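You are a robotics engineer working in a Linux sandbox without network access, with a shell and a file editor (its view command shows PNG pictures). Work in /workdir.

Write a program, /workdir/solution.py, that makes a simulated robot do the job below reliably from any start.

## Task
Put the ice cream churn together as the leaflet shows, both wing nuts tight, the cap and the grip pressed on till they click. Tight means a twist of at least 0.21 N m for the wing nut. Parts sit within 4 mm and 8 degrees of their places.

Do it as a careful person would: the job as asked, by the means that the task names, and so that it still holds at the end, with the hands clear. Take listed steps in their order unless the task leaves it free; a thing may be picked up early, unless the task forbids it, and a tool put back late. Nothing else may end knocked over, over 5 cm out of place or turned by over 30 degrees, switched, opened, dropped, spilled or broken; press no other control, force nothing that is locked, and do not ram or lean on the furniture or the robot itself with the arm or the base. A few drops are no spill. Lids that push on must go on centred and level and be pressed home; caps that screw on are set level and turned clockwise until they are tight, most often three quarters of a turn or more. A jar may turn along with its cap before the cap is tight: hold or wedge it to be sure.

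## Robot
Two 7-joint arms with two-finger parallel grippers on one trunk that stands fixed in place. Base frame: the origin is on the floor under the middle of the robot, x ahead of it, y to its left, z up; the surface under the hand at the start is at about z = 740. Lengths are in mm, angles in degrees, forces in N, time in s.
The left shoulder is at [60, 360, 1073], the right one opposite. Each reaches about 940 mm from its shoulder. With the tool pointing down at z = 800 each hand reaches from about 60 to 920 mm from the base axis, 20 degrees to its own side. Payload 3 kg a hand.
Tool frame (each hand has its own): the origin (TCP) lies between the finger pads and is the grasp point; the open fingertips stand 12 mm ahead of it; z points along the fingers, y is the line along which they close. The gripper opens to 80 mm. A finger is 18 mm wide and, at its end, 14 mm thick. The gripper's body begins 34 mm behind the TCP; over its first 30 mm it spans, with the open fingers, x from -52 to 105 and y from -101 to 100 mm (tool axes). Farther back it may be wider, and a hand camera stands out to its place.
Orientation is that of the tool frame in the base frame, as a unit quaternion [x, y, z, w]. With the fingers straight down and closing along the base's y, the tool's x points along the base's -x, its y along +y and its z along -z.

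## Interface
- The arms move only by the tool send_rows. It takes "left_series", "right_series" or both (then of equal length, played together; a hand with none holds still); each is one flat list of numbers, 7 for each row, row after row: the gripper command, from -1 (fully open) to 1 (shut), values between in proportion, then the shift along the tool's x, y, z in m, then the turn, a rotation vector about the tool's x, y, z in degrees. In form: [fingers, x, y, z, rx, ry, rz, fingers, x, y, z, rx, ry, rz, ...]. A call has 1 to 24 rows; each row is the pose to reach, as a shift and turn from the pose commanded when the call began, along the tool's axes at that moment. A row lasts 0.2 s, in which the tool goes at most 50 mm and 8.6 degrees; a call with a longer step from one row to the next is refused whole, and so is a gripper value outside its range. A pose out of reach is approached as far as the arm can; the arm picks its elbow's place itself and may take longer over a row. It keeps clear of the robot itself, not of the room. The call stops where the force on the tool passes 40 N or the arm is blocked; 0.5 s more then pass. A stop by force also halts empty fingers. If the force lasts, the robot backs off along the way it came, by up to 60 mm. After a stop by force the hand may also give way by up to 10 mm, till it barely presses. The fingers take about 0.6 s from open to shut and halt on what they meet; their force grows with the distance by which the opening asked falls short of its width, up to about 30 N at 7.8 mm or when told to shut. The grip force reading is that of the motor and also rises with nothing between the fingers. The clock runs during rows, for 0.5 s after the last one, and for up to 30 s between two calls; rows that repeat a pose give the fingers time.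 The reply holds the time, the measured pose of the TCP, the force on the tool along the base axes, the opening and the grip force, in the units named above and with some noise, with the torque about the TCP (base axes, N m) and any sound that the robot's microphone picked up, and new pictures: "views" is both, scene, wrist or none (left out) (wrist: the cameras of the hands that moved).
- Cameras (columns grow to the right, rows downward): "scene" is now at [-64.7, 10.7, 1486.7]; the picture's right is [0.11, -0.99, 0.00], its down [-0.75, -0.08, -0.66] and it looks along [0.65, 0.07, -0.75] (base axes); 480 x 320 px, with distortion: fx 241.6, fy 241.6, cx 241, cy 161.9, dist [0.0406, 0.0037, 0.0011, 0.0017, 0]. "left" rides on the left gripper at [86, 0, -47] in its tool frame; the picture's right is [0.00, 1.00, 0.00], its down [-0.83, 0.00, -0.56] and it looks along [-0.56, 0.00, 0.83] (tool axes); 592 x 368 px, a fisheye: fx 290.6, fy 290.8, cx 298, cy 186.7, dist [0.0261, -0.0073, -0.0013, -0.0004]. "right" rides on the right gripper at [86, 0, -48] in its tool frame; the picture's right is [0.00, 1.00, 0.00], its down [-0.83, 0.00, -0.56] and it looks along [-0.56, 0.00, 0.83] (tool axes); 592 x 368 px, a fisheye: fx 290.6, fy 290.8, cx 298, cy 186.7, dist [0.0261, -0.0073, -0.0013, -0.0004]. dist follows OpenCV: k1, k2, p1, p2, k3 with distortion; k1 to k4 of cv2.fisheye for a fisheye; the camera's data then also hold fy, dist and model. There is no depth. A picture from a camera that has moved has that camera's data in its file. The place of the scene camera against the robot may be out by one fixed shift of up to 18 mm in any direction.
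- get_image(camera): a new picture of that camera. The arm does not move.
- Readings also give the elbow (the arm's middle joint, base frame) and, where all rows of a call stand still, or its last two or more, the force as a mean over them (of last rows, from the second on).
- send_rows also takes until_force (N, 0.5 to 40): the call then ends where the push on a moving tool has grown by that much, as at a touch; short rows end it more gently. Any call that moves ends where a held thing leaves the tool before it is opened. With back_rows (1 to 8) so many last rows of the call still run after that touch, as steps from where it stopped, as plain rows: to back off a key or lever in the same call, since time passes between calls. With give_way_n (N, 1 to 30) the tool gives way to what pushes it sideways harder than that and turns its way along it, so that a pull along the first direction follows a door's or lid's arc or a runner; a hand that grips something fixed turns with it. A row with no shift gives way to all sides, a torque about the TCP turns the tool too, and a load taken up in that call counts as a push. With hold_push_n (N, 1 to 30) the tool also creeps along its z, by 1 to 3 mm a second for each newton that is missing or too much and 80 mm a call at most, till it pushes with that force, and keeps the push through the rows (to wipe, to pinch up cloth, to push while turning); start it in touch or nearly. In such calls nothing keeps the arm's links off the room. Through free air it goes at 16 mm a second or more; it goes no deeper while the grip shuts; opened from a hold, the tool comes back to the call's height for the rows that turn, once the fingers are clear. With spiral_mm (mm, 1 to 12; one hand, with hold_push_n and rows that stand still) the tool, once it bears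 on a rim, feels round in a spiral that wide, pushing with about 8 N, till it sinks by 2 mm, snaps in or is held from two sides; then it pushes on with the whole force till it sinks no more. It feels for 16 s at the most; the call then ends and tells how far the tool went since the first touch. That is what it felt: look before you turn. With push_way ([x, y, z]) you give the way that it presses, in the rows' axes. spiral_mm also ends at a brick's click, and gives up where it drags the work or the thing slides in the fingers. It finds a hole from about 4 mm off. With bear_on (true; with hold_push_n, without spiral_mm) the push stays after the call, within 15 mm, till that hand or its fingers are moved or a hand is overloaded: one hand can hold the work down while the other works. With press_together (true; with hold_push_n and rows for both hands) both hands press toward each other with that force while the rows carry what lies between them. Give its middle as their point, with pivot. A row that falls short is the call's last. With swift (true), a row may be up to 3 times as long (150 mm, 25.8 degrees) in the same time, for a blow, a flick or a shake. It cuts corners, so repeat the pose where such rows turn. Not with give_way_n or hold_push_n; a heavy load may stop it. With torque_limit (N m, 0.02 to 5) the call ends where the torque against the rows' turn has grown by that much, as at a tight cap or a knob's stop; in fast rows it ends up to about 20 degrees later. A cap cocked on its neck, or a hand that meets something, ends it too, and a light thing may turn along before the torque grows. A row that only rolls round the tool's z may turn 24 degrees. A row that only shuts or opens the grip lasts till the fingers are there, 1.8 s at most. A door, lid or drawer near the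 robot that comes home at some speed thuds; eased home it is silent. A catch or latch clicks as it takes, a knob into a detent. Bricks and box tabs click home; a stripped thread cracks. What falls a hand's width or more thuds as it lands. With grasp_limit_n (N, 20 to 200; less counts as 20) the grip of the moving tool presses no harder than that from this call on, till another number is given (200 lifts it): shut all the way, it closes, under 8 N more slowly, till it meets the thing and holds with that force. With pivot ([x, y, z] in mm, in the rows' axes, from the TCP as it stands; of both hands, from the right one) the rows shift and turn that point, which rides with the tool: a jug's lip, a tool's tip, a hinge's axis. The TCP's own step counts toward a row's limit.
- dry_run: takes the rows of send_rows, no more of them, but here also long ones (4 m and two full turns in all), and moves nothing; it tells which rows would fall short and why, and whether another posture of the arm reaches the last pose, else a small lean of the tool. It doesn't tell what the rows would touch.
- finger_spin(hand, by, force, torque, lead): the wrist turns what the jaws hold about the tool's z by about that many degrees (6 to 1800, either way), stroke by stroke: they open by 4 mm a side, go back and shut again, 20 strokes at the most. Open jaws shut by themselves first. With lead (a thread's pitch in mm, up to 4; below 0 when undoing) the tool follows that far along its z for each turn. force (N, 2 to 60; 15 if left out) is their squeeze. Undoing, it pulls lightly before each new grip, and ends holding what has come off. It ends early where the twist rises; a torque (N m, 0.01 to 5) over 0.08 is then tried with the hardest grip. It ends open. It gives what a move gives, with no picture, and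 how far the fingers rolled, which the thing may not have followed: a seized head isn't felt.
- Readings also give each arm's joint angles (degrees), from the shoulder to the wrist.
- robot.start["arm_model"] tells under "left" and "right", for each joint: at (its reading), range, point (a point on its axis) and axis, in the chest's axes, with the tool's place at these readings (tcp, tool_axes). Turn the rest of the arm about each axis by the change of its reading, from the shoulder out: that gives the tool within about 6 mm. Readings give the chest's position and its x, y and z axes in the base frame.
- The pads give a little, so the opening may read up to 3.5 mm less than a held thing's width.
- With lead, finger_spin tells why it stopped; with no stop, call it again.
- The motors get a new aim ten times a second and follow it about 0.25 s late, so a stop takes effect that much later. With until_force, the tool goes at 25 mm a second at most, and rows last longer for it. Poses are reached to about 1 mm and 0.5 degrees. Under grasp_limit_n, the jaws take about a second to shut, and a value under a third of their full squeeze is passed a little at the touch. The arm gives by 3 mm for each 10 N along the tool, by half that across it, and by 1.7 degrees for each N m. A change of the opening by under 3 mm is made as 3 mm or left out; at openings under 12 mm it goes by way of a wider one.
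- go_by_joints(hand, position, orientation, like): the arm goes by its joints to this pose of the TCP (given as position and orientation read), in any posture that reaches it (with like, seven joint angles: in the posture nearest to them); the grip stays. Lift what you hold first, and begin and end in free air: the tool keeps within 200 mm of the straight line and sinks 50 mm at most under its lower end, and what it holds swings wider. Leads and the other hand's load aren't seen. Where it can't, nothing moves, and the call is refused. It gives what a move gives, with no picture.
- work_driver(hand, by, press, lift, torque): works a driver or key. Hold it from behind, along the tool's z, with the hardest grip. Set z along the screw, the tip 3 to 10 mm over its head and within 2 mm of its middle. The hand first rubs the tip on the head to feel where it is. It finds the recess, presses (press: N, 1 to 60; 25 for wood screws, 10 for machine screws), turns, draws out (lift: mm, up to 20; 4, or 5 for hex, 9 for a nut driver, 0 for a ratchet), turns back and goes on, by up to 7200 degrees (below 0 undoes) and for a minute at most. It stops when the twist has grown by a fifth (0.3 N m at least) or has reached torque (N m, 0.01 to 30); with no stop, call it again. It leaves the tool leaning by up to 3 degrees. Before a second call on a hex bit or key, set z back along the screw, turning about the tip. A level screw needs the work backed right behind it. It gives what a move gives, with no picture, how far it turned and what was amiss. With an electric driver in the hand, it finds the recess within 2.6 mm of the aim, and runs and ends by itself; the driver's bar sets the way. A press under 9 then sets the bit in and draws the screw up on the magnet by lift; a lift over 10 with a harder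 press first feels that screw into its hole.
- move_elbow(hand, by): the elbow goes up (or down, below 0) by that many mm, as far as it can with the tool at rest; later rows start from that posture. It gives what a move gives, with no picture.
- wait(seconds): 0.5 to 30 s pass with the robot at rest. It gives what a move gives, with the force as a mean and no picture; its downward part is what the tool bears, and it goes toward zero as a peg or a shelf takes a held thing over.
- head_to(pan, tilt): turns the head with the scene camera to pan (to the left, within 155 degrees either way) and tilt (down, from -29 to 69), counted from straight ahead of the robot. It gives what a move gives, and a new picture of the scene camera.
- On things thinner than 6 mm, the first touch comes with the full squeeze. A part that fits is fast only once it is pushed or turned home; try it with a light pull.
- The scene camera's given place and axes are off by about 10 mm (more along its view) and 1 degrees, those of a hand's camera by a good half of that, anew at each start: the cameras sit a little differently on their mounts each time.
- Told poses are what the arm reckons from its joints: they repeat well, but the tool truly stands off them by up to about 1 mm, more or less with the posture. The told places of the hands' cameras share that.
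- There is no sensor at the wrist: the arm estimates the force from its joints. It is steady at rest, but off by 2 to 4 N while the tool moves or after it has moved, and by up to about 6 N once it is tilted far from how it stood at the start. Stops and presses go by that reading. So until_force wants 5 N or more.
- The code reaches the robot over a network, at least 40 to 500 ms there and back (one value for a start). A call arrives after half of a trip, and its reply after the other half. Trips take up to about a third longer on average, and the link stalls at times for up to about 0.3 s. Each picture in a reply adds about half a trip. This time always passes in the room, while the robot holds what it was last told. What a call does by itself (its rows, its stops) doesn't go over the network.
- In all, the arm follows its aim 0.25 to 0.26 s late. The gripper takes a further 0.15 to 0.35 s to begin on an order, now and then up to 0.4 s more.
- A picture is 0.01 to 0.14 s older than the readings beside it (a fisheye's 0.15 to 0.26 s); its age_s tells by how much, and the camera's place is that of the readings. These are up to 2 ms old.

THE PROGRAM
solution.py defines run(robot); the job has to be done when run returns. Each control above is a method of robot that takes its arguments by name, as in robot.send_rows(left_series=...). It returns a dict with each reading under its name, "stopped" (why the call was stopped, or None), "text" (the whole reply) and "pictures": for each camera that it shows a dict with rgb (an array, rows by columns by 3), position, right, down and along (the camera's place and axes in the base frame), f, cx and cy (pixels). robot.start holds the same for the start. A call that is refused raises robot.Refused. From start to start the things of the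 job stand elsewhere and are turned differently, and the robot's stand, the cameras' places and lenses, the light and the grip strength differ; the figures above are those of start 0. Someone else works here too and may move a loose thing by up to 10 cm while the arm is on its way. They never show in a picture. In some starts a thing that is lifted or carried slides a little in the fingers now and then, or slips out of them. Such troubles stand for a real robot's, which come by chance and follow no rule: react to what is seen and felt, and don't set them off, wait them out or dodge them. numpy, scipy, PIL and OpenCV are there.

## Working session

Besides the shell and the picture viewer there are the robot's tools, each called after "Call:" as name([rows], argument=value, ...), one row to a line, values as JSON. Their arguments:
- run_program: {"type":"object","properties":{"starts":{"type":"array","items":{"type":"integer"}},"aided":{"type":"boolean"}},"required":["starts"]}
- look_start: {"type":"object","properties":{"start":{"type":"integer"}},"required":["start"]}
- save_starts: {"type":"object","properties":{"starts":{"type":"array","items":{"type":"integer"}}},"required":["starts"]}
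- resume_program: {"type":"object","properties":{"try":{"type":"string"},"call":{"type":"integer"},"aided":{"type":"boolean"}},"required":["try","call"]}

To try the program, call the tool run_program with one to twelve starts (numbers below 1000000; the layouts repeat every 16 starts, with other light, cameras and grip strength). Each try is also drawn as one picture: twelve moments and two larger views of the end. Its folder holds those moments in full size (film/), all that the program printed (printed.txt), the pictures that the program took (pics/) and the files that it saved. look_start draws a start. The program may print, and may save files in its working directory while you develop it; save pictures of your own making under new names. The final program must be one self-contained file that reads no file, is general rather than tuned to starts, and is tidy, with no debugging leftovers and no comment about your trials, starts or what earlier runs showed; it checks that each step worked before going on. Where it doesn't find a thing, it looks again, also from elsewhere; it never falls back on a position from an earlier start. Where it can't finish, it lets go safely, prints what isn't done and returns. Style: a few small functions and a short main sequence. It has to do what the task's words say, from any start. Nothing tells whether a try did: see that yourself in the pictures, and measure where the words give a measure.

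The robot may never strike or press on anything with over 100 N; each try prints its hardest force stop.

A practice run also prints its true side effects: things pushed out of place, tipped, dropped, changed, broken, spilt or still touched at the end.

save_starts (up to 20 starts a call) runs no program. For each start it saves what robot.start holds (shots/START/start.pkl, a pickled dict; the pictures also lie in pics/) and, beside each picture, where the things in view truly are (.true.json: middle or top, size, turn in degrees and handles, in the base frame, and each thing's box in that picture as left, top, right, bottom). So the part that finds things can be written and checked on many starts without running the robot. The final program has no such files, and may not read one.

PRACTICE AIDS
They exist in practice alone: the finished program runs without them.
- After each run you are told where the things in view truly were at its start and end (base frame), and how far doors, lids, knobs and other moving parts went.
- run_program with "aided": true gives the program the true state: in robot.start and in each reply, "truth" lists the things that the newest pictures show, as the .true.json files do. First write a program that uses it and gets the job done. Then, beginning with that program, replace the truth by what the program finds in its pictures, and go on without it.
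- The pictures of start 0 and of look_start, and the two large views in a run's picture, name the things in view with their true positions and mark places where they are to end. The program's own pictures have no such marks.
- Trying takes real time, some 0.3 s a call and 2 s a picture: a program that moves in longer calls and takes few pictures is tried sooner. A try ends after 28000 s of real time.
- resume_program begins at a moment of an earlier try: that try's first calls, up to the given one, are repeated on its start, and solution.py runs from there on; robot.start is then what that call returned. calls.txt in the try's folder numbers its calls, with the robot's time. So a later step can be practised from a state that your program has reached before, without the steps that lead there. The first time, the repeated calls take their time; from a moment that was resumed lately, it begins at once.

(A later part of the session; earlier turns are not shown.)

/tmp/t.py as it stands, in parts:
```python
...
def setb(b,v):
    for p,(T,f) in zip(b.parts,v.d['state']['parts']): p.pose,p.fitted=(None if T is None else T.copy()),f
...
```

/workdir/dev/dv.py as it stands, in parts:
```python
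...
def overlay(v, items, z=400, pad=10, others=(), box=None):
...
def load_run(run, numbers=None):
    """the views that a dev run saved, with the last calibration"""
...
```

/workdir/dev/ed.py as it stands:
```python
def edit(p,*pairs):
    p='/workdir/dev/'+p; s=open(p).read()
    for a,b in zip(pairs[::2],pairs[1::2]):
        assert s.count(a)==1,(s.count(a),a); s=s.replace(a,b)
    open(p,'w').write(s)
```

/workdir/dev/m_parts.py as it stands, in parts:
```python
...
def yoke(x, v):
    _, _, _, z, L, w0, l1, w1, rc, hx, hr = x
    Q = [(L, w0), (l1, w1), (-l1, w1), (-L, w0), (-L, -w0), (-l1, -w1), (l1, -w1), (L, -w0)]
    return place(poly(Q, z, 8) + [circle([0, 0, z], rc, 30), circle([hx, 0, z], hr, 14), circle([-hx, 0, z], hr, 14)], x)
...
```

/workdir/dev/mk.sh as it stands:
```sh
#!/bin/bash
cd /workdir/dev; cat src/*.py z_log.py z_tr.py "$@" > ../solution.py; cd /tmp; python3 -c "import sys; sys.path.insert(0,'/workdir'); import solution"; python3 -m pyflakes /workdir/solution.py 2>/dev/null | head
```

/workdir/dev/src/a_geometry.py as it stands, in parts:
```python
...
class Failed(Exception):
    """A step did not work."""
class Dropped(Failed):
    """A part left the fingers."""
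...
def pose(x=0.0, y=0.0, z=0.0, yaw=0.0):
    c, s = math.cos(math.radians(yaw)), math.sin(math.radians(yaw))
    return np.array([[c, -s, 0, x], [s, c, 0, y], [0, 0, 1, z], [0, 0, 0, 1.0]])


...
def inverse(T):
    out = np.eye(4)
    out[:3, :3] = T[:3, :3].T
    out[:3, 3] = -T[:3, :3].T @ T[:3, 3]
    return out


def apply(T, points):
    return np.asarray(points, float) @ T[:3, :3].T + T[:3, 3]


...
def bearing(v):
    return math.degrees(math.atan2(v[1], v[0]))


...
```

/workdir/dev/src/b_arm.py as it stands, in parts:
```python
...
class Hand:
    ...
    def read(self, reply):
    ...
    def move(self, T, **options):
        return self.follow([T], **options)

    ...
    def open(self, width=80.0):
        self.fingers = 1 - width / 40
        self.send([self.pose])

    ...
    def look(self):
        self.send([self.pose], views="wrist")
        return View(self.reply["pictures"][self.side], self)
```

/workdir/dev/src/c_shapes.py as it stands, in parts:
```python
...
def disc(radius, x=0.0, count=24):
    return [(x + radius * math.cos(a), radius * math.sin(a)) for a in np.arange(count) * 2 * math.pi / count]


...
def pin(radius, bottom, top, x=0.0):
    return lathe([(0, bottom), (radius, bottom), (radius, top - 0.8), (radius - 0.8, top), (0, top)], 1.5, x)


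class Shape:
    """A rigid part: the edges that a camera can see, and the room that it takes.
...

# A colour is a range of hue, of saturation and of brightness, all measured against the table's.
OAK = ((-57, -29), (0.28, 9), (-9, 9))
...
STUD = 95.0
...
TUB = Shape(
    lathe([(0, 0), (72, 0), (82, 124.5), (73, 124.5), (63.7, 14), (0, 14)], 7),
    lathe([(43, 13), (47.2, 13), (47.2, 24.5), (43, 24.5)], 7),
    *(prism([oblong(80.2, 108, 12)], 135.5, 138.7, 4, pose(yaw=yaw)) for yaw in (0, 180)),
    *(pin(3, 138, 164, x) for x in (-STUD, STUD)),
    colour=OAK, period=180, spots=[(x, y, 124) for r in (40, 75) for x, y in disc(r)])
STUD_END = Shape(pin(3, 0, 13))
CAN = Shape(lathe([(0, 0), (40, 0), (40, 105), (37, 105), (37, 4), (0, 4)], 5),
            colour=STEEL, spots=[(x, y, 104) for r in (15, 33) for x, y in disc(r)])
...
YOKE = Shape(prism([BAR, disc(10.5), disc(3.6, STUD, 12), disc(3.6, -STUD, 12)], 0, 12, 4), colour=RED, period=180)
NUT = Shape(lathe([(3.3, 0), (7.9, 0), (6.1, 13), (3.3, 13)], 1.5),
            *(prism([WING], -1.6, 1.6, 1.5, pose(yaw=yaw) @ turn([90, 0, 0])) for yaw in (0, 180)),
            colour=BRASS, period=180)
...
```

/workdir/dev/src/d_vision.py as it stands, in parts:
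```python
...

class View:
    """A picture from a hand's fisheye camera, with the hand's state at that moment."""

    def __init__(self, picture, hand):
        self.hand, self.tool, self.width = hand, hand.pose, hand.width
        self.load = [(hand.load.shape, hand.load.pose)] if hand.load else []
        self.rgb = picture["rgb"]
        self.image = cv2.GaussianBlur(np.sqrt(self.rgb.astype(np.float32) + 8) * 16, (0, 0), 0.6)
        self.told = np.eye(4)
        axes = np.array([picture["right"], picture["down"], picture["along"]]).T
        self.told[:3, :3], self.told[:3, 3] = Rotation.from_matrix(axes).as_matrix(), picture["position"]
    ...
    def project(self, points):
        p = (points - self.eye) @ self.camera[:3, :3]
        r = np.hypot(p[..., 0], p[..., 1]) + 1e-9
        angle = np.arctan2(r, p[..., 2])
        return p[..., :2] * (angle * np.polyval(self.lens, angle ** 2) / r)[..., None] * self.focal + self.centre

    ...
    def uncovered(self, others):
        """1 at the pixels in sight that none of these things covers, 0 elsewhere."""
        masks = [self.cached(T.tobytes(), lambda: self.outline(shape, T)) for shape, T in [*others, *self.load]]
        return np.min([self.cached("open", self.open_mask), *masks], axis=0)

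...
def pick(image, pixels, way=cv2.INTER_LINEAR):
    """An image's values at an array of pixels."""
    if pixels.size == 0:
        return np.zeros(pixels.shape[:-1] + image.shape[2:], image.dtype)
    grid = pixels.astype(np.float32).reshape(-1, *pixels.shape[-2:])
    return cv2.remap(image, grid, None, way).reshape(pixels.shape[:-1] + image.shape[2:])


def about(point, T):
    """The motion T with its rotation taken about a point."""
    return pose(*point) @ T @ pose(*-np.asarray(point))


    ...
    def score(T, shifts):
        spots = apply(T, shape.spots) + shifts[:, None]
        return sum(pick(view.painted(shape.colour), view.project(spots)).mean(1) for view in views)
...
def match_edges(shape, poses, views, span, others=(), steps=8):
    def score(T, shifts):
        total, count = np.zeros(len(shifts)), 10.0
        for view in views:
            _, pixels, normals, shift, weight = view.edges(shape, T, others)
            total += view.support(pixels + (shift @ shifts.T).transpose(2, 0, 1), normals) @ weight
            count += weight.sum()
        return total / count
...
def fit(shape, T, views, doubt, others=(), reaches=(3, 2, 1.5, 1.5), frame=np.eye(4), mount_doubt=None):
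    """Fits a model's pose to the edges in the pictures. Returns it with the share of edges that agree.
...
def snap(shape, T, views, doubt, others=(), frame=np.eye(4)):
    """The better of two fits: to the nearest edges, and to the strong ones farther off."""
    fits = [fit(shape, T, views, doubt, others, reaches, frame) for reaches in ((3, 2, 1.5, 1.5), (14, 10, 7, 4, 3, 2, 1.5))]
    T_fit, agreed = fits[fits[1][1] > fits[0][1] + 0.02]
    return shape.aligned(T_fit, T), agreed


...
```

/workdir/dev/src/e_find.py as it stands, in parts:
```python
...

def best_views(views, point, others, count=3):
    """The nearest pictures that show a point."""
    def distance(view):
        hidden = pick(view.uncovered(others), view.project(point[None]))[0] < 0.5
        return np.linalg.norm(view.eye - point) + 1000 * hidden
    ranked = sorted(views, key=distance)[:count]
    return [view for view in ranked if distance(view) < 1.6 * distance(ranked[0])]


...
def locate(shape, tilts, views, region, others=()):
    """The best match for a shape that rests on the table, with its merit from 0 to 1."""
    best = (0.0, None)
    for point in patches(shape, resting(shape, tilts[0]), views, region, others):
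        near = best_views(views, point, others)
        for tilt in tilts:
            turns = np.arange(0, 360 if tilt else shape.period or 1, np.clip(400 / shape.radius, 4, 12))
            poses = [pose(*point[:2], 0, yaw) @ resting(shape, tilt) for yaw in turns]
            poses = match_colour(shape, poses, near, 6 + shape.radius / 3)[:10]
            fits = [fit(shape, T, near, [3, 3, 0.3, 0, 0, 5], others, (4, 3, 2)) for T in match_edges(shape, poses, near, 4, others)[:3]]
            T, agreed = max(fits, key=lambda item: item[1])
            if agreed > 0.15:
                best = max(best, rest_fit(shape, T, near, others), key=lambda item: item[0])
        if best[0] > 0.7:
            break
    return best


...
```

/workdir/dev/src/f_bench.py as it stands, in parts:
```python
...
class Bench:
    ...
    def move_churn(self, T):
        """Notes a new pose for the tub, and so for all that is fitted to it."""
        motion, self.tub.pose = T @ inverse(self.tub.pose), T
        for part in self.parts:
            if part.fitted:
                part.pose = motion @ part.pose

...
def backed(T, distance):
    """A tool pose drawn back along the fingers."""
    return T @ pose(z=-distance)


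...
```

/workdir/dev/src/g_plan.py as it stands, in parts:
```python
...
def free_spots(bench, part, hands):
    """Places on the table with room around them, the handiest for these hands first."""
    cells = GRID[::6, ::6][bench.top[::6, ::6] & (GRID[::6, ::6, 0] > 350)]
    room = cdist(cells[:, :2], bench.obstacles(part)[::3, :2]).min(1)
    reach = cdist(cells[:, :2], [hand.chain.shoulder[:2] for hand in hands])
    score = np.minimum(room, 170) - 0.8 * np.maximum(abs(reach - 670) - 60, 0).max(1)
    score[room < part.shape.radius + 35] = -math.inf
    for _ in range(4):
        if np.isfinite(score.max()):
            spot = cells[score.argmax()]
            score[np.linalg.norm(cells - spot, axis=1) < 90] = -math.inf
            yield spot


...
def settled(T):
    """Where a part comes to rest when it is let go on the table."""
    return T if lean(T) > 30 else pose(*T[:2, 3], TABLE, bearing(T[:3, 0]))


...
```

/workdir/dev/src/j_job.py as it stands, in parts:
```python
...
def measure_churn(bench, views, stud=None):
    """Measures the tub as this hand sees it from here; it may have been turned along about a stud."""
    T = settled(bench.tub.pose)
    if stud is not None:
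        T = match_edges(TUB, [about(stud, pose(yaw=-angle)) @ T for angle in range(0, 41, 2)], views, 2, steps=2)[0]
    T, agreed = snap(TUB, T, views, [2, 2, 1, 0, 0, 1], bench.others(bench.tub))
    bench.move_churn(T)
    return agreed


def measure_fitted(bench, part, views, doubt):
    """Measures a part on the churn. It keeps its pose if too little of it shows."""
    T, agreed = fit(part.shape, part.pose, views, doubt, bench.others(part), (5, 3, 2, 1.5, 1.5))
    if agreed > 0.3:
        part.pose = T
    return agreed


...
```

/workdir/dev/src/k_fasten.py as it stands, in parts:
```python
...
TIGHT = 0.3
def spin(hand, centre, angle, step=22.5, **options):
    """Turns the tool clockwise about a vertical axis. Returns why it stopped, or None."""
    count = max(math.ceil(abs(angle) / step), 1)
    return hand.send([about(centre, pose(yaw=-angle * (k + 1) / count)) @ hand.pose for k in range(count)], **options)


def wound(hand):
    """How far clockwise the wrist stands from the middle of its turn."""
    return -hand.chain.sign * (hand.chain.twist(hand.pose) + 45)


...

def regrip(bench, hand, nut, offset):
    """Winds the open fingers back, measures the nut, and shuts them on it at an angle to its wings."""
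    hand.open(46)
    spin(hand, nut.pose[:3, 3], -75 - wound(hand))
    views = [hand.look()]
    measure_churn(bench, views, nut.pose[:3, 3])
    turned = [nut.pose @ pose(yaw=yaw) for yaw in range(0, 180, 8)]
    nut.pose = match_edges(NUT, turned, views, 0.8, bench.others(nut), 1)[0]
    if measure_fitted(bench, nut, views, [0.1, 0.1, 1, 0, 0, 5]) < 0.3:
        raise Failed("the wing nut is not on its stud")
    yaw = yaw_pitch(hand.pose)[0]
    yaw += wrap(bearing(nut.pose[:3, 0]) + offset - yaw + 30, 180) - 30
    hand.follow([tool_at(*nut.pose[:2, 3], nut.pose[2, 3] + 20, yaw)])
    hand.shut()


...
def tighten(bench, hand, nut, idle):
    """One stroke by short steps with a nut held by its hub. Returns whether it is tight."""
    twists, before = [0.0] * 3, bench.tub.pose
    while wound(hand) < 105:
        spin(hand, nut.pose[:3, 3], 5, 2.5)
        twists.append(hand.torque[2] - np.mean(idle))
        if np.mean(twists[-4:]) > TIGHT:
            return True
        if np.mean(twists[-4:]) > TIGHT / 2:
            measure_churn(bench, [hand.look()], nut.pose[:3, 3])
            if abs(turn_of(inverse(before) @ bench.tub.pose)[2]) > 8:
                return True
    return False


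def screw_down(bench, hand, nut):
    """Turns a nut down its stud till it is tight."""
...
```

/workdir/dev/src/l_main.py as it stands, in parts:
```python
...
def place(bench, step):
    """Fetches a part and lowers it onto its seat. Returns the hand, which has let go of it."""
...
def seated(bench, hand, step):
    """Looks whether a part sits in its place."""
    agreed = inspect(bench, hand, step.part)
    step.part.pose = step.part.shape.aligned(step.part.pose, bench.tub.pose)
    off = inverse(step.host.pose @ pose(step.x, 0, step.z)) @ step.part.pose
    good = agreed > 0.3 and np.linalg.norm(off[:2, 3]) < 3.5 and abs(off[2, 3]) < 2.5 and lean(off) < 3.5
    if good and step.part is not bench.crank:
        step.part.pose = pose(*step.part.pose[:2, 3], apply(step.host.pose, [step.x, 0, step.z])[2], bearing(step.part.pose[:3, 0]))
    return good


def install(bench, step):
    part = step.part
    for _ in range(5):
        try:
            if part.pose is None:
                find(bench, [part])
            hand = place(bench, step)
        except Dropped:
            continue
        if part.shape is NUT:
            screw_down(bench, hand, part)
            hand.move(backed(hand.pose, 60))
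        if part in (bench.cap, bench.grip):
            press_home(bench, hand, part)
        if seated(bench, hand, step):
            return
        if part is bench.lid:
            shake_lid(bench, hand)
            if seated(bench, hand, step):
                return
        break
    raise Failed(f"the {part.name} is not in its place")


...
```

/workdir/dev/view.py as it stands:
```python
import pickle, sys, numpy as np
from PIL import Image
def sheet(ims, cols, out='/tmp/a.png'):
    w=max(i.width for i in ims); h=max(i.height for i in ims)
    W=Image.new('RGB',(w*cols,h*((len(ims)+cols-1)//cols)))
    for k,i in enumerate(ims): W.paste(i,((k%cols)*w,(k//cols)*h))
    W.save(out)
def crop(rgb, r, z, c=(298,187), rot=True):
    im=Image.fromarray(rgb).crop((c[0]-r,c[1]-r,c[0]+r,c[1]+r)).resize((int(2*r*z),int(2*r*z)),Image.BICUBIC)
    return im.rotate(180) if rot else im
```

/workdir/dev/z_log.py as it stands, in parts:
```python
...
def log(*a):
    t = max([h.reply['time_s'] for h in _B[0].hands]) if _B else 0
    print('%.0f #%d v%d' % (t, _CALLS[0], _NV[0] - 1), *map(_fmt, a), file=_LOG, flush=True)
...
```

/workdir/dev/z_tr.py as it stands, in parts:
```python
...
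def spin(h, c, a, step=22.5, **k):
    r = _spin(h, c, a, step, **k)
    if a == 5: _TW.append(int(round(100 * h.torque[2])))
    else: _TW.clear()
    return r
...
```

```bash
cd /workdir/dev; python3 - <<'E'
from ed import edit
edit('src/c_shapes.py','''# A colour is a range''','''class Group:
    """Shapes that move as one with the first of them."""

    def __init__(self, placed):
        first, T = placed[0]
        self.middle, self.aligned = first.middle, first.aligned
        self.members = [(shape, inverse(T) @ at) for shape, at in placed]

    def edges(self, T, eye, others=()):
        placed = [(shape, T @ at) for shape, at in self.members]
        found = [shape.edges(at, eye, [*others, *placed[:i], *placed[i + 1:]]) for i, (shape, at) in enumerate(placed)]
        return [np.concatenate(column) for column in zip(*found)]


# A colour is a range''','STUD_END = Shape(pin(3, 0, 13))\n','')
edit('src/j_job.py','''    T = settled(bench.tub.pose)
    if stud is not None:
        T = match_edges(TUB, [about(stud, pose(yaw=-angle)) @ T for angle in range(0, 41, 2)], views, 2, steps=2)[0]
    T, agreed = snap(TUB, T, views, [2, 2, 1, 0, 0, 1], bench.others(bench.tub))
    bench.move_churn(T)
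    return agreed
''','''    frame = [bench.tub, bench.yoke] if bench.yoke.fitted else [bench.tub]
    group, others, T = Group([(part.shape, part.pose) for part in frame]), bench.others(*frame), settled(bench.tub.pose)
    if stud is not None:
        T = match_edges(group, [about(stud, pose(yaw=-angle)) @ T for angle in range(-4, 31, 2)], views, 4, steps=4)[0]
    bench.move_churn(snap(group, T, views, [2, 2, 1, 0, 0, 1], others)[0])
    bench.move_churn(fit(TUB, bench.tub.pose, views, [0.3, 0.3, 0.3, 0, 0, 0.1], bench.others(bench.tub), (1.5, 1.5))[0])
''')
edit('src/k_fasten.py','''    hand.open(46)
    spin(hand, nut.pose[:3, 3], -75 - wound(hand))
    views = [hand.look()]
    measure_churn(bench, views, nut.pose[:3, 3])
    turned = [nut.pose @ pose(yaw=yaw) for yaw in range(0, 180, 8)]
    nut.pose = match_edges(NUT, turned, views, 0.8, bench.others(nut), 1)[0]
    if measure_fitted(bench, nut, views, [0.1, 0.1, 1, 0, 0, 5]) < 0.3:
        raise Failed("the wing nut is not on its stud")
''','''    hand.open(46)
    for angle in (-75, -30, -60):
        spin(hand, nut.pose[:3, 3], angle - wound(hand))
        if measure_nut(bench, nut, hand.look()):
            break
    else:
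        nut.pose, nut.fitted = None, False
        raise Dropped("the wing nut is not on its stud")
''','''def regrip(''','''def measure_nut(bench, nut, view):
    """Measures a nut on its stud. Returns whether it is there."""
    measure_churn(bench, [view], nut.pose[:3, 3])
    x, y, _ = apply(bench.tub.pose, [math.copysign(STUD, (inverse(bench.tub.pose) @ nut.pose)[0, 3]), 0, 0])
    turned = [pose(x, y, nut.pose[2, 3], yaw) for yaw in range(0, 180, 8)]
    T = match_edges(NUT, turned, [view], 1.6, bench.others(nut), 2)[0]
    T, agreed = fit(NUT, T, [view], [0.2, 0.2, 1, 0, 0, 5], bench.others(nut), (5, 3, 2, 1.5, 1.5))
    if agreed > 0.35:
        nut.pose = T
    return agreed > 0.35


def regrip(''')
edit('src/e_find.py','''def best_views(views, point, others, count=3):
    """The nearest pictures that show a point."""
    def distance(view):
        hidden = pick(view.uncovered(others), view.project(point[None]))[0] < 0.5
        return np.linalg.norm(view.eye - point) + 1000 * hidden
''','''def best_views(views, point, radius, others, count=3):
    """The nearest pictures that show a point and its surroundings."""
    def distance(view):
        shown = pick(view.uncovered(others), view.project(point + np.array([(x, y, 0) for x, y in disc(0.7 * radius)])))
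        return np.linalg.norm(view.eye - point) + 1000 * max(0.9 - shown.mean(), 0)
''','best_views(views, point, others)','best_views(views, point, shape.radius, others)')
edit('src/g_plan.py','''    score[room < part.shape.radius + 35] = -math.inf
''','''    aside = abs(cells[:, 1:2] - [hand.chain.shoulder[1] for hand in hands]).max(1)
    score[(room < part.shape.radius + 35) | (aside > 0.75 * reach.min(1))] = -math.inf
''','GRID[::6, ::6, 0] > 350','GRID[::6, ::6, 0] > 400')
edit('src/l_main.py','''            hand = place(bench, step)
        except Dropped:
            continue
        if part.shape is NUT:
            screw_down(bench, hand, part)
            hand.move(backed(hand.pose, 60))
''','''            hand = place(bench, step)
            if part.shape is NUT:
                screw_down(bench, hand, part)
                hand.move(backed(hand.pose, 60))
        except Dropped:
            continue
''','''    if good and step.part is not bench.crank:
''','''    if good and step.part is bench.yoke:
        step.part.pose = step.host.pose @ pose(z=step.z)
    elif good and step.part is not bench.crank:
''')
E
cat >> /tmp/t.py <<'E'
for run,ks in (('022_start5',(73,74,75,76)),('022_start11',(69,70))):
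  for k in ks:
    V,H,b=load_run(run,{k}); v=V[k]; setb(b,v); nut=b.nuts[0]; b.yoke.pose=b.tub.pose@pose(z=139.7); t=time.time()
    print(measure_nut(b,nut,v), nut.pose[:3,3], bearing(nut.pose[:3,0]), b.tub.pose[:3,3], bearing(b.tub.pose[:3,0]), time.time()-t)
E
python3 /tmp/t.py | tail -15; ./par.sh t_plan.py $(seq 0 15)
```

```text
[595.48 108.3  897.9 ] -110.9247163609953 0.8509575269068149
[array([728. , 436. , 746.8])]
0.0 None
[array([712. , 440. , 746.8]), array([ 936. , -316. ,  746.8])]
0.692190197388035 [708.24 440.3  739.41]
(0.8747386546689784, array([[  1.  ,   0.  ,   0.  , 710.46],
       [  0.  ,   1.  ,  -0.  , 438.46],
       [ -0.  ,   0.  ,   1.  , 739.96],
       [  0.  ,   0.  ,   0.  ,   1.  ]]))
True [565.27 -26.87 897.45] 81.08623382000171 [560.47  68.15 740.28] -86.94858537074201 0.6584780216217041
True [565.04 -27.19 897.27] 82.52974240400559 [559.91  67.79 740.3 ] -85.90306713454733 0.6660478115081787
True [565.28 -27.17 896.78] 82.6371551134457 [560.12  67.87 740.4 ] -86.36315619822842 0.664454460144043
True [564.91 -27.1  896.35] 83.16239344068815 [559.91  67.98 740.36] -85.98236045220156 0.6506826877593994
True [594.   112.87 898.  ] 71.25423423850064 [499.   121.13 740.76] -4.9035040627218605 0.6222867965698242
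True [594.63 108.73 897.13] 69.39443953868019 [499.88 119.81 740.44] -6.606759924603531 0.620065450668335
0: can[l0] dasher[l0] lid[l-10] yoke[l-10] nut[l-10>100][l30>19][l0] nut[r30>19][l0] bush[l-20] crank[l0] cap[r0] grip[r-10>90][r30>10][l0] t23
1: can[l0] dasher[l0] lid[r10] yoke[l0] nut[r0>100][r30>19][r0] nut[r-10>100][r30>19][l0] bush[r0] crank[r10] cap[r0] grip[r10>90][r30>10][r0] t47
2: can[l0] dasher[l0] lid[r0] yoke[r0] nut[r-20>100][r30>19][r0] nut[r0>100][r30>19][r0] bush[l0] crank[r0] cap[r0] grip[r30>0][r0] t26
3: can[l-20] dasher[l0] lid[l-10] yoke[l20] nut FAIL nut[l-10>100][l30>19][l0] bush[l0] crank[l0] cap[r30] grip[r20>10][l-10] t65
4: can[l20] dasher[l0] lid[l-10] yoke[l10] nut[r0>100][r30>19][r0] nut[r-10>100][r30>19][r0] bush[l0] crank[l0] cap[r0] grip[r-20>90][r30>0][r0] t18
5: can[l0] dasher[l-10] lid[r0] yoke[r0] nut[l0>100][l30>19][l0] nut[r-20>100][r30>19][r0] bush[r10] crank[r0] cap[r0] grip[r0>90][r30>0][r0] t14
6: can[l0] dasher[l0] lid[l-10] yoke[l0] nut[r0>100][r30>19][r0] nut[r30>19][r0] bush[r0] crank FAIL cap[l0] grip[r0>90][r30>0][r0] t16
7: can[l0] dasher[l0] lid[r0] yoke[l0] nut[r0>100][r30>19][r0] nut[r0>100][r30>19][r0] bush[l-20] crank[r0] cap[r0] grip[r0>90][r30>10][l0] t25
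8: can[l-10] dasher[r0] lid[l0] yoke[l0] nut[l30>19][l0] nut[r0>100][r30>19][r0] bush[r0] crank[l0] cap[r10] grip[l30>0][l0] t21
9: can[l0] dasher[l0] lid[l-20] yoke[l-10] nut[r0>100][r30>19][r0] nut FAIL bush FAIL crank[l0] cap[r0] grip[r-45>10][r0] t68
10: can[r0] dasher[l0] lid[r0] yoke[l0] nut[r30>19][r0] nut[r0>100][r30>19][r0] bush[l0] crank[l-10] cap[l10] grip[r0>90][r30>10][r0] t18
11: can[l-10] dasher[r0] lid[l-20] yoke[l0] nut[r30>19][r0] nut[l-10>100][l30>19][l0] bush[r10] crank[r0] cap[r0] grip[r30>10][l0] t17
12: can[l0] dasher[l0] lid[r10] yoke[r0] nut[l-10>100][l30>19][l0] nut[r10>100][r30>19][l0] bush[r10] crank[l0] cap[r-10] grip[l10>19][l0] t22
13: can[l0] dasher[l0] lid[r0] yoke[r-20] nut[r30>19][r0] nut[r-20>100][r30>19][r0] bush[r-10] crank[r0] cap[r-10] grip[r20>10][r0] t11
14: can[r0] dasher[l0] lid[l-20] yoke[r-10] nut[r-10>100][r30>19][r0] nut[l0>100][l30>19][l0] bush[l-10] crank[l0] cap[r0] grip[l10>19][l-10] t15
15: can[l0] dasher[l20] lid[l-10] yoke[l-10] nut[r-10>100][r30>19][l0] nut[r30>19][r0] bush[l0] crank[r10] cap[l0] grip[r10>19][r20] t20
```

```bash
cd /workdir/dev; cat > /tmp/t.py <<'E'
import sys; sys.path.insert(0,'/workdir/dev')
from dv import *
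def setb(b,v):
    for p,(T,f) in zip(b.parts,v.d['state']['parts']): p.pose,p.fitted=(None if T is None else T.copy()),f
ims=[]
for run,ks in (('022_start5',(74,)),('022_start11',(70,))):
  for k in ks:
    V,H,b=load_run(run,{k}); v=V[k]; setb(b,v); nut=b.nuts[0]; b.yoke.pose=b.tub.pose@pose(z=139.7); t=time.time()
    measure_nut(b,nut,v)
    g=Group([(TUB,b.tub.pose),(YOKE,b.yoke.pose),(NUT,nut.pose)])
    ims.append(overlay(v,[(g,b.tub.pose)],800,others=b.others(b.tub,b.yoke,nut)))
    print(fit(YOKE,b.yoke.pose,[v],[1,1,1,0,0,1],b.others(b.yoke))[0][:3,3],b.yoke.pose[:3,3])
sheet(ims,2)
E
python3 /tmp/t.py
```

```text
[559.74  67.8  879.89] [559.91  67.79 880.  ]
[500.62 119.77 879.81] [499.88 119.81 880.14]
```

View /tmp/a.png

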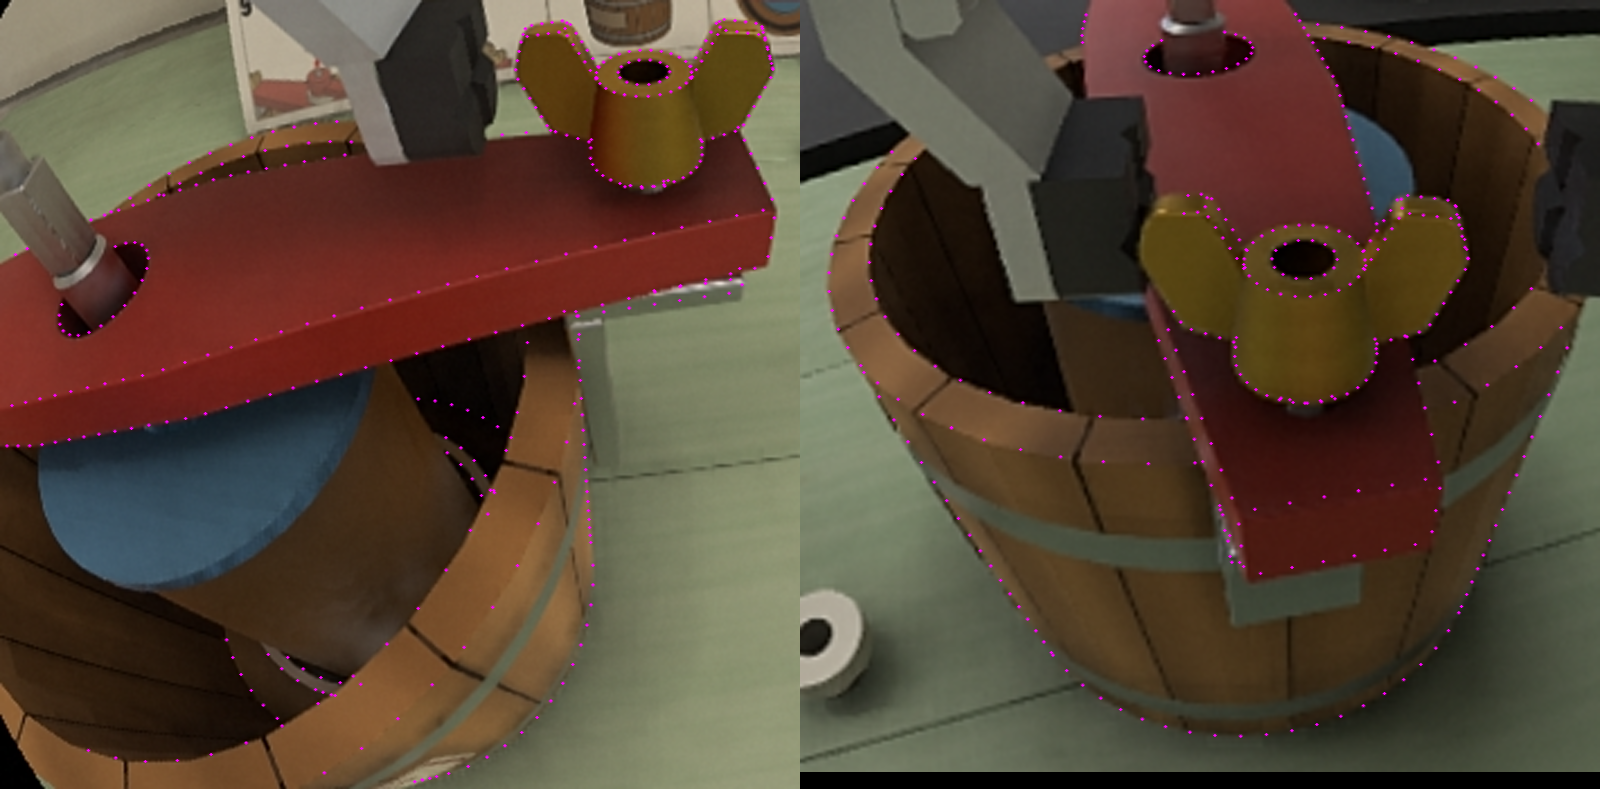

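```bash
cd /workdir/dev; cat > /tmp/t.py <<'E'
import sys; sys.path.insert(0,'/workdir/dev')
from dv import *
import re
def setb(b,v):
    for p,(T,f) in zip(b.parts,v.d['state']['parts']): p.pose,p.fitted=(None if T is None else T.copy()),f
for run in ('022_start0','022_start2','022_start5','022_start11'):
  L=open(f'/workdir/runs/{run}/log.txt').read().split('\n')
  for i,l in enumerate(L):
    m=re.match(r'\d+ #\d+ v(\d+) sight \w+ tub -> <(\S+) (\S+) 89',l)
    if not m: continue
    k=int(m[1]); V,H,b=load_run(run,{k-2,k-1,k}); vs=[V[j] for j in (k-2,k-1,k)]
    nxt=next((x for x in L[i:] if 'regrip' in x and '<' in x),'<')
    out=[m[2],m[3],'nut',*nxt.split('<')[1].split()[:2]]
    for mode in (0,1,2):
        setb(b,vs[0]); b.tub.pose=settled(b.tub.pose); b.yoke.pose=b.tub.pose@pose(z=139.7); load=b.parts[vs[0].d['load']]; load.pose=None
        b.move_churn(b.tub.pose@pose(yaw=2*(mode==2)))
        for n in (1,2,3):
            measure_churn(b,vs[:n])
            if mode: b.move_churn(fit(TUB,b.tub.pose,vs[:n],[.7,.7,.5,0,0,.7],b.others(b.tub),(4,3,2,1.5,1.5))[0])
        S=min((apply(b.tub.pose,[x,0,0]) for x in (95,-95)),key=lambda p:abs(p[0]-float(m[2]))+abs(p[1]-float(m[3])))
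        out+=[S[:2].round(1)]
    print(run,*out)
E
python3 /tmp/t.py
```

```text
022_start0 486.8 128.7 nut 486.9 128.1 [486.8 128.6] [486.8 128.6] [486.8 128.6]
022_start2 426.2 14.9 nut 425.7 14.5 [426.2  14.9] [426.2  14.9] [426.2  14.9]
022_start2 612.4 27.9 nut 613.3 28.1 [612.3  28.1] [612.4  28. ] [612.4  28. ]
022_start5 564.6 -26.5 nut 565.0 -27.0 [565.9 -26.4] [564.6 -26.5] [564.6 -26.5]
022_start11 593.4 114.8 nut 593.7 113.2 [593.4 114.9] [593.4 114.9] [593.4 114.8]
```

```bash
cd /workdir/dev; python3 - <<'E'
from ed import edit
edit('src/j_job.py','''[0.3, 0.3, 0.3, 0, 0, 0.1], bench.others(bench.tub), (1.5, 1.5))[0])''','''[0.7, 0.7, 0.5, 0, 0, 0.7], bench.others(bench.tub), FINE)[0])''',
'bench.others(part), (5, 3, 2, 1.5, 1.5))','bench.others(part), FINE)')
edit('src/k_fasten.py','bench.others(nut), (5, 3, 2, 1.5, 1.5))','bench.others(nut), FINE)','[0.2, 0.2, 1, 0, 0, 5]','[0.4, 0.4, 1, 0, 0, 5]',
'spin(hand, nut.pose[:3, 3], 5, 2.5)','spin(hand, nut.pose[:3, 3], 4, 2)','if np.mean(twists[-4:]) > TIGHT:','if np.mean(twists[-3:]) > TIGHT:','if np.mean(twists[-4:]) > TIGHT / 2:','if np.mean(twists[-3:]) > TIGHT / 2:')
edit('src/d_vision.py','''

class View:''','''FINE = (5, 3, 2, 1.5, 1.5)


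class View:''')
edit('z_tr.py','if a == 5:','if a == 4:')
E
./mk.sh
```

```text
(no output)
```

Call:
run_program(starts=[0,2,5,11])

```text
start 0: the program ran to its end; ended at 375 s after 172 calls; force stops 0; side effects: none; picture: runs/023_start0/film.png
truly, at the start (base frame, mm): churn tub middle [581.0, 138.0, 822.0], turned -175.0 degrees; cream can middle [766.0, 237.0, 792.0], turned 77.0 degrees; churn dasher middle [804.0, 447.0, 824.0], turned 100.0 degrees; can lid middle [521.0, 292.0, 752.0], turned -179.0 degrees; churn yoke middle [448.0, -64.0, 746.0], turned 175.0 degrees; bearing bush middle [465.0, 409.0, 750.0], turned -143.0 degrees; churn crank middle [624.0, -41.0, 759.0], turned 174.0 degrees; wing nut middle [777.0, 139.0, 746.0], turned -74.0 degrees; wing nut middle [475.0, -147.0, 746.0], turned 52.0 degrees; shaft cap middle [664.0, -198.0, 748.0], turned 162.0 degrees; crank grip middle [757.0, -4.0, 752.0], turned -120.0 degrees
truly, at the end (base frame, mm): churn tub middle [581.0, 138.0, 822.0], turned -175.0 degrees; cream can middle [581.0, 138.0, 806.0], turned 55.0 degrees; churn dasher middle [581.0, 139.0, 842.0], turned 5.0 degrees; can lid middle [581.0, 138.0, 865.0], turned -81.0 degrees; churn yoke middle [581.0, 138.0, 886.0], turned -175.0 degrees; bearing bush middle [465.0, 409.0, 750.0], turned -143.0 degrees; churn crank middle [624.0, -41.0, 759.0], turned 174.0 degrees; wing nut middle [530.0, 767.0, 746.0], turned -150.0 degrees; wing nut middle [475.0, -147.0, 746.0], turned 52.0 degrees; shaft cap middle [664.0, -198.0, 748.0], turned 162.0 degrees; crank grip middle [757.0, -4.0, 752.0], turned -120.0 degrees
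the left hand did not arrive (stopped in row 8 (left hand): the arm was blocked (hand on something outside); the commanded pose is now the measured one)

start 2: the program ran to its end; ended at 1146 s after 648 calls; force stops 0; side effects: none; picture: runs/023_start2/film.png
truly, at the start (base frame, mm): churn tub middle [521.0, 21.0, 822.0], turned -177.0 degrees; cream can middle [735.0, 110.0, 792.0], turned 38.0 degrees; churn dasher middle [760.0, 243.0, 824.0], turned -149.0 degrees; can lid middle [558.0, 226.0, 752.0], turned 131.0 degrees; churn yoke middle [650.0, -248.0, 746.0], turned -85.0 degrees; bearing bush middle [730.0, 350.0, 750.0], turned 133.0 degrees; churn crank middle [772.0, -141.0, 759.0], turned -21.0 degrees; wing nut middle [470.0, -187.0, 746.0], turned -46.0 degrees; wing nut middle [731.0, -209.0, 746.0], turned -126.0 degrees; shaft cap middle [763.0, -29.0, 748.0], turned -14.0 degrees; crank grip middle [579.0, -239.0, 752.0], turned 157.0 degrees; leaflet middle [946.0, 35.0, 873.0], turned -91.0 degrees
truly, at the end (base frame, mm): churn tub middle [521.0, 15.0, 822.0], turned 175.0 degrees; cream can middle [522.0, 15.0, 806.0], turned 24.0 degrees; churn dasher middle [523.0, 16.0, 842.0], turned 176.0 degrees; can lid middle [522.0, 15.0, 865.0], turned 125.0 degrees; churn yoke middle [522.0, 15.0, 886.0], turned 175.0 degrees; bearing bush middle [522.0, 15.0, 890.0], turned 73.0 degrees; churn crank middle [493.0, 17.0, 918.0], turned 175.0 degrees; wing nut middle [616.0, 7.0, 902.0], turned -58.0 degrees; wing nut middle [426.0, 23.0, 902.0], turned -128.0 degrees; shaft cap middle [521.0, 15.0, 928.0], turned 9.0 degrees; crank grip middle [463.0, 20.0, 926.0], turned 118.0 degrees

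start 5: the program ran to its end; ended at 853 s after 389 calls; force stops 0; side effects: none; picture: runs/023_start5/film.png
truly, at the start (base frame, mm): churn tub middle [560.0, 68.0, 822.0], turned -88.0 degrees; cream can middle [748.0, 197.0, 792.0], turned -3.0 degrees; churn dasher middle [867.0, 331.0, 824.0], turned -150.0 degrees; can lid middle [490.0, 276.0, 752.0], turned 122.0 degrees; churn yoke middle [788.0, -437.0, 746.0], turned -12.0 degrees; bearing bush middle [787.0, -29.0, 750.0], turned 160.0 degrees; churn crank middle [761.0, -174.0, 759.0], turned 87.0 degrees; wing nut middle [704.0, 86.0, 746.0], turned 6.0 degrees; wing nut middle [544.0, -86.0, 746.0], turned 0.0 degrees; shaft cap middle [825.0, -256.0, 748.0], turned 11.0 degrees; crank grip middle [720.0, -274.0, 752.0], turned 37.0 degrees
truly, at the end (base frame, mm): churn tub middle [567.0, 63.0, 822.0], turned -82.0 degrees; cream can middle [567.0, 62.0, 806.0], turned -54.0 degrees; churn dasher middle [567.0, 62.0, 842.0], turned -80.0 degrees; can lid middle [567.0, 62.0, 865.0], turned 99.0 degrees; churn yoke middle [567.0, 64.0, 886.0], turned 99.0 degrees; bearing bush middle [787.0, -29.0, 750.0], turned 160.0 degrees; churn crank middle [761.0, -174.0, 759.0], turned 87.0 degrees; wing nut middle [696.0, 283.0, 746.0], turned -142.0 degrees; wing nut middle [580.0, -31.0, 902.0], turned -133.0 degrees; shaft cap middle [825.0, -256.0, 748.0], turned 11.0 degrees; crank grip middle [720.0, -274.0, 752.0], turned 37.0 degrees
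the wing nut is out of reach

start 11: the program ran to its end; ended at 385 s after 169 calls; force stops 1, the hardest at 40 N; side effects: none; picture: runs/023_start11/film.png
truly, at the start (base frame, mm): churn tub middle [500.0, 122.0, 822.0], turned -4.0 degrees; cream can middle [585.0, 359.0, 792.0], turned -135.0 degrees; churn dasher middle [426.0, 281.0, 824.0], turned 160.0 degrees; can lid middle [419.0, 423.0, 752.0], turned -153.0 degrees; churn yoke middle [454.0, -241.0, 746.0], turned -142.0 degrees; bearing bush middle [513.0, -13.0, 750.0], turned -162.0 degrees; churn crank middle [672.0, -113.0, 759.0], turned 71.0 degrees; wing nut middle [604.0, -287.0, 746.0], turned 78.0 degrees; wing nut middle [680.0, 106.0, 746.0], turned 53.0 degrees; shaft cap middle [695.0, -41.0, 748.0], turned 49.0 degrees; crank grip middle [595.0, -97.0, 752.0], turned 167.0 degrees
truly, at the end (base frame, mm): churn tub middle [500.0, 122.0, 822.0], turned -4.0 degrees; cream can middle [500.0, 122.0, 806.0], turned -171.0 degrees; churn dasher middle [501.0, 122.0, 842.0], turned 176.0 degrees; can lid middle [501.0, 122.0, 865.0], turned 143.0 degrees; churn yoke middle [501.0, 122.0, 886.0], turned -3.0 degrees; bearing bush middle [513.0, -13.0, 750.0], turned -162.0 degrees; churn crank middle [672.0, -113.0, 759.0], turned 71.0 degrees; wing nut middle [604.0, -287.0, 746.0], turned 78.0 degrees; wing nut middle [531.0, 765.0, 746.0], turned 161.0 degrees; shaft cap middle [695.0, -41.0, 748.0], turned 49.0 degrees; crank grip middle [595.0, -97.0, 752.0], turned 167.0 degrees
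the left hand did not arrive (stopped in row 13 (left hand): the force on the tool passed its limit at 40 N (the readings are from after the stop); the commanded pose is now the measured one)
```

View /workdir/runs/023_start2/film.png

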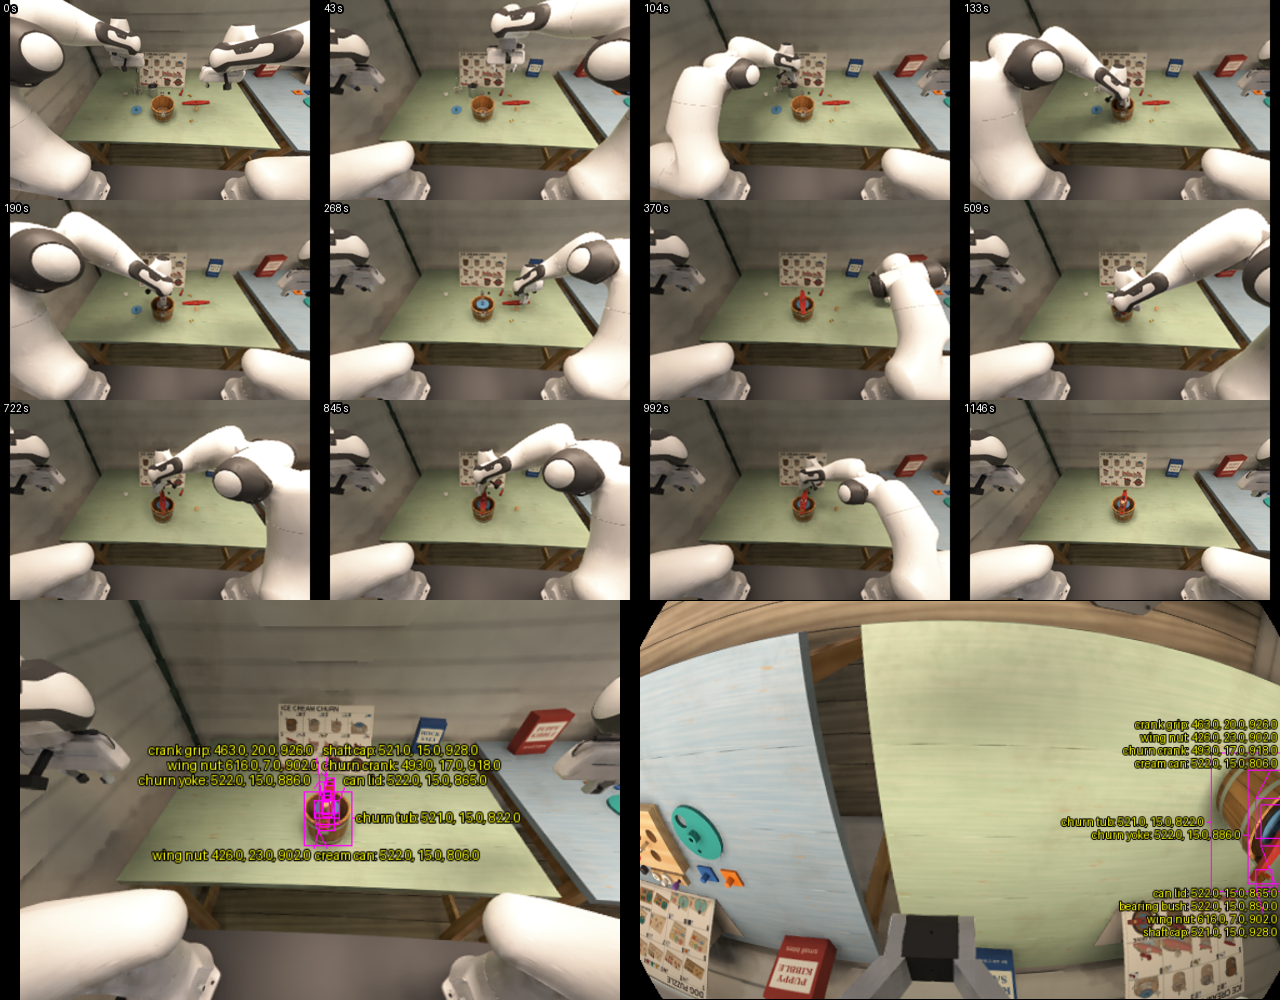

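```bash
cd /workdir/runs; sed -n '/CHECKPOINT nut6/,$p' 023_start2/log.txt | grep -v "measure_load\|changed by as much\|find_again\|approach" | cut -c1-230; grep tighten 023_start2/log.txt 023_start5/log.txt | cut -c1-250
```

```text
868 #487 v119 CHECKPOINT nut6 real 1062
868 #487 v119 plan_next bush -> (Tr(left yp[-91.  -0.] w32 goal<519.2 15.2 880.1 y-60.7 l0.0>) True)
892 #498 v123 take bush -> True w 31.10
892 #498 v123 fetch bush -> Tr(left yp[-91.  -0.] w32 goal<519.2 15.2 880.1 y-60.7 l0.0>)
904 #504 v126 sight left dasher -> <521.1 14.8 879.6 y-62.9 l0.0> tub <521.3 15.1 739.9 y174.8 l0.0>
910 #508 v126 steer left -> None off -0.20 -0.00 39.3 [-0.3 -1.5  1. ]
917 #510 v126 slide_on left -> True off 0.38 -0.07 0.1 [ 1.7 -1.   3.6]
924 #515 v128 inspect left bush -> 0.92 <521.4 14.6 880.1 y-62.8 l1.4> tub <521.5 15.2 740.0 y174.8 l0.0> <521.2 14.9 758.0 y176.2 l0.0>
924 #515 v128 seated left -> True
924 #515 v128 CHECKPOINT bush8 real 1137
924 #515 v128 plan_next crank -> (Tr(right yp[176.   0.] w26 goal<521.2 14.9 899.7 y176.2 l0.0>) True)
948 #527 v132 take crank -> True w 24.60
948 #527 v132 fetch crank -> Tr(right yp[176.   0.] w26 goal<521.2 14.9 899.7 y176.2 l0.0>)
963 #534 v135 sight right dasher -> <520.1 13.7 899.4 y174.1 l0.0> tub <520.1 14.1 739.7 y174.8 l0.0>
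970 #538 v135 steer right -> None off -0.61 -0.04 18.9 [ 0.2  2.  -1.8]
976 #543 v135 slide_on right -> True off -0.11 -0.04 -1.2 [ 0.   2.  -0.9]
982 #548 v137 inspect right crank -> 0.67 <521.3 13.4 900.5 y175.3 l3.3> tub <520.2 14.2 739.7 y174.7 l0.0> <521.1 13.7 757.7 y173.5 l0.0> <521.3 13.4 900.5 y175.3 l3.3>
982 #548 v137 seated right -> True
982 #548 v137 CHECKPOINT crank3 real 1219
982 #548 v137 plan_next cap -> (Tr(right yp[54. -0.] w20 goal<521.1 13.7 917.4 y23.5 l0.0>) True)
1000 #557 v141 take cap -> True w 18.90
1000 #557 v141 fetch cap -> Tr(right yp[54. -0.] w20 goal<521.1 13.7 917.4 y23.5 l0.0>)
1010 #563 v144 sight right dasher -> <521.0 13.5 917.9 y24.0 l0.0> tub <520.3 14.3 740.2 y174.6 l0.0>
1016 #567 v144 steer right -> None off 0.21 0.07 8.7 [-1.9  1.9 -0.2]
1018 #568 v144 slide_on right -> True off 0.64 0.78 2.2 [-1.8  1.6  5.2]
1026 #573 v144   press z 949.1 [-0.3  0.3  1.5]
1027 #574 v144   press z 949.1 [-0.5  0.   3.5]
1028 #575 v144   press z 949.1 [-0.8 -0.3  5.3]
1029 #576 v144   press z 949.0 [0.5 1.2 6.1]
1030 #577 v144   press z 949.0 [-1.1 -0.2  8.8]
1030 #578 v144   press z 949.0 [-0.4  0.5 10.2]
1032 #579 v144   press z 948.9 [-1.4 -0.3 12.6]
1032 #580 v144   press z 948.9 [-1.   0.3 13.9]
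1033 #581 v144   press z 948.9 [-1.6 -0.4 15.9]
1034 #582 v144   press z 948.8 [-1.9 -0.4 17.6]
1035 #583 v144   press z 948.8 [-2.2 -0.6 19.6]
1036 #584 v144   press z 948.8 [-2.7 -1.2 21.5]
1037 #585 v144   press z 948.7 [-3.3 -1.7 23.4]
1038 #586 v144   press z 948.6 [-4.1 -2.3 25.5]
1039 #587 v144   press z 948.6 [-4.  -2.4 25.4]
1039 #588 v144    > send_rows  heard: snap F [-5.  -3.1 28.1] z 947.70
1040 #588 v144   press z 947.7 [-5.  -3.1 28.1]
1041 #589 v144 press_home right cap -> None
1045 #592 v146 inspect right cap -> 0.78 <522.0 14.5 918.6 y24.1 l0.4> tub <520.3 14.4 740.2 y174.6 l0.0> <521.0 13.6 758.2 y174.1 l0.0> <522.2 14.4 900.8 y174.6 l1.9>
1045 #592 v146 seated right -> True
1045 #592 v146 CHECKPOINT cap10 real 1334
1045 #592 v146 plan_next grip -> (Tr(right yp[ 30. -60.] w25 goal<599.0 -674.9 740.0 y-60.0 l0.0>) False)
1062 #601 v150 take grip -> True w 23.70
1079 #608 v151 set_down right -> None
1079 #608 v151 plan_next grip -> (Tr(right yp[70.  0.] w25 goal<464.2 19.8 906.9 y24.6 l0.0>) True)
1094 #617 v155 take grip -> True w 24.20
1094 #617 v155 fetch grip -> Tr(right yp[70.  0.] w25 goal<464.2 19.8 906.9 y24.6 l0.0>)
1107 #624 v158 sight right crank -> <464.4 19.9 906.3 y24.5 l1.9> tub <520.6 14.4 739.6 y174.7 l0.0>
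1113 #628 v158 steer right -> None off -1.62 -0.07 30.7 [ 0.1  0.9 -0.8]
1118 #629 v158 slide_on right -> True off -0.47 0.47 -0.7 [-0.6  1.4  2.9]
1126 #634 v158   press z 959.2 [0.  1.5 2.7]
1126 #635 v158   press z 959.0 [-0.4  1.4  4.4]
1128 #636 v158   press z 958.7 [-0.8  1.9  6.2]
1128 #637 v158   press z 958.6 [-0.6  1.4  6.5]
1129 #638 v158   press z 958.2 [-1.2  0.8  8.5]
1130 #639 v158   press z 958.1 [-1.6  1.4 10.4]
1131 #640 v158   press z 957.9 [-2.1  1.3 12.1]
1131 #641 v158    > send_rows  heard: snap F [-4.3  0.6 13. ] z 957.20
1132 #641 v158   press z 957.2 [-4.3  0.6 13. ]
1133 #642 v158 press_home right grip -> None
1137 #645 v160 inspect right grip -> 0.73 <463.2 18.6 906.1 y24.5 l2.6> tub <520.4 14.2 739.9 y174.6 l0.0> <521.2 13.4 757.9 y174.1 l0.0> <521.3 14.2 901.1 y175.6 l2.4>
1137 #645 v160 seated right -> True
1137 #645 v160 CHECKPOINT grip7 real 1482
023_start2/log.txt:587 #326 v83 tighten right wing nut -> True idle -0.03 0.08 Mz [-9, -6, -3, 0, -4, -10, -8, -5, -6, -15, 4, -1, -8, 0, -3, 9, 20, 20, 41] 12.20 tub <515.5 20.9 740.3 y-174.6 l0.0>
023_start2/log.txt:862 #482 v117 tighten right wing nut -> True idle -0.01 0.06 Mz [-1, 26, 27, 34, 46] 12.70 tub <520.0 14.9 740.5 y174.8 l0.0>
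023_start5/log.txt:669 #318 v85 tighten right wing nut -> True idle -0.04 0.10 Mz [8, 7, 5, 18, 22, 24, 38] 12.80 tub <567.2 63.2 740.4 y-81.6 l0.0>
```

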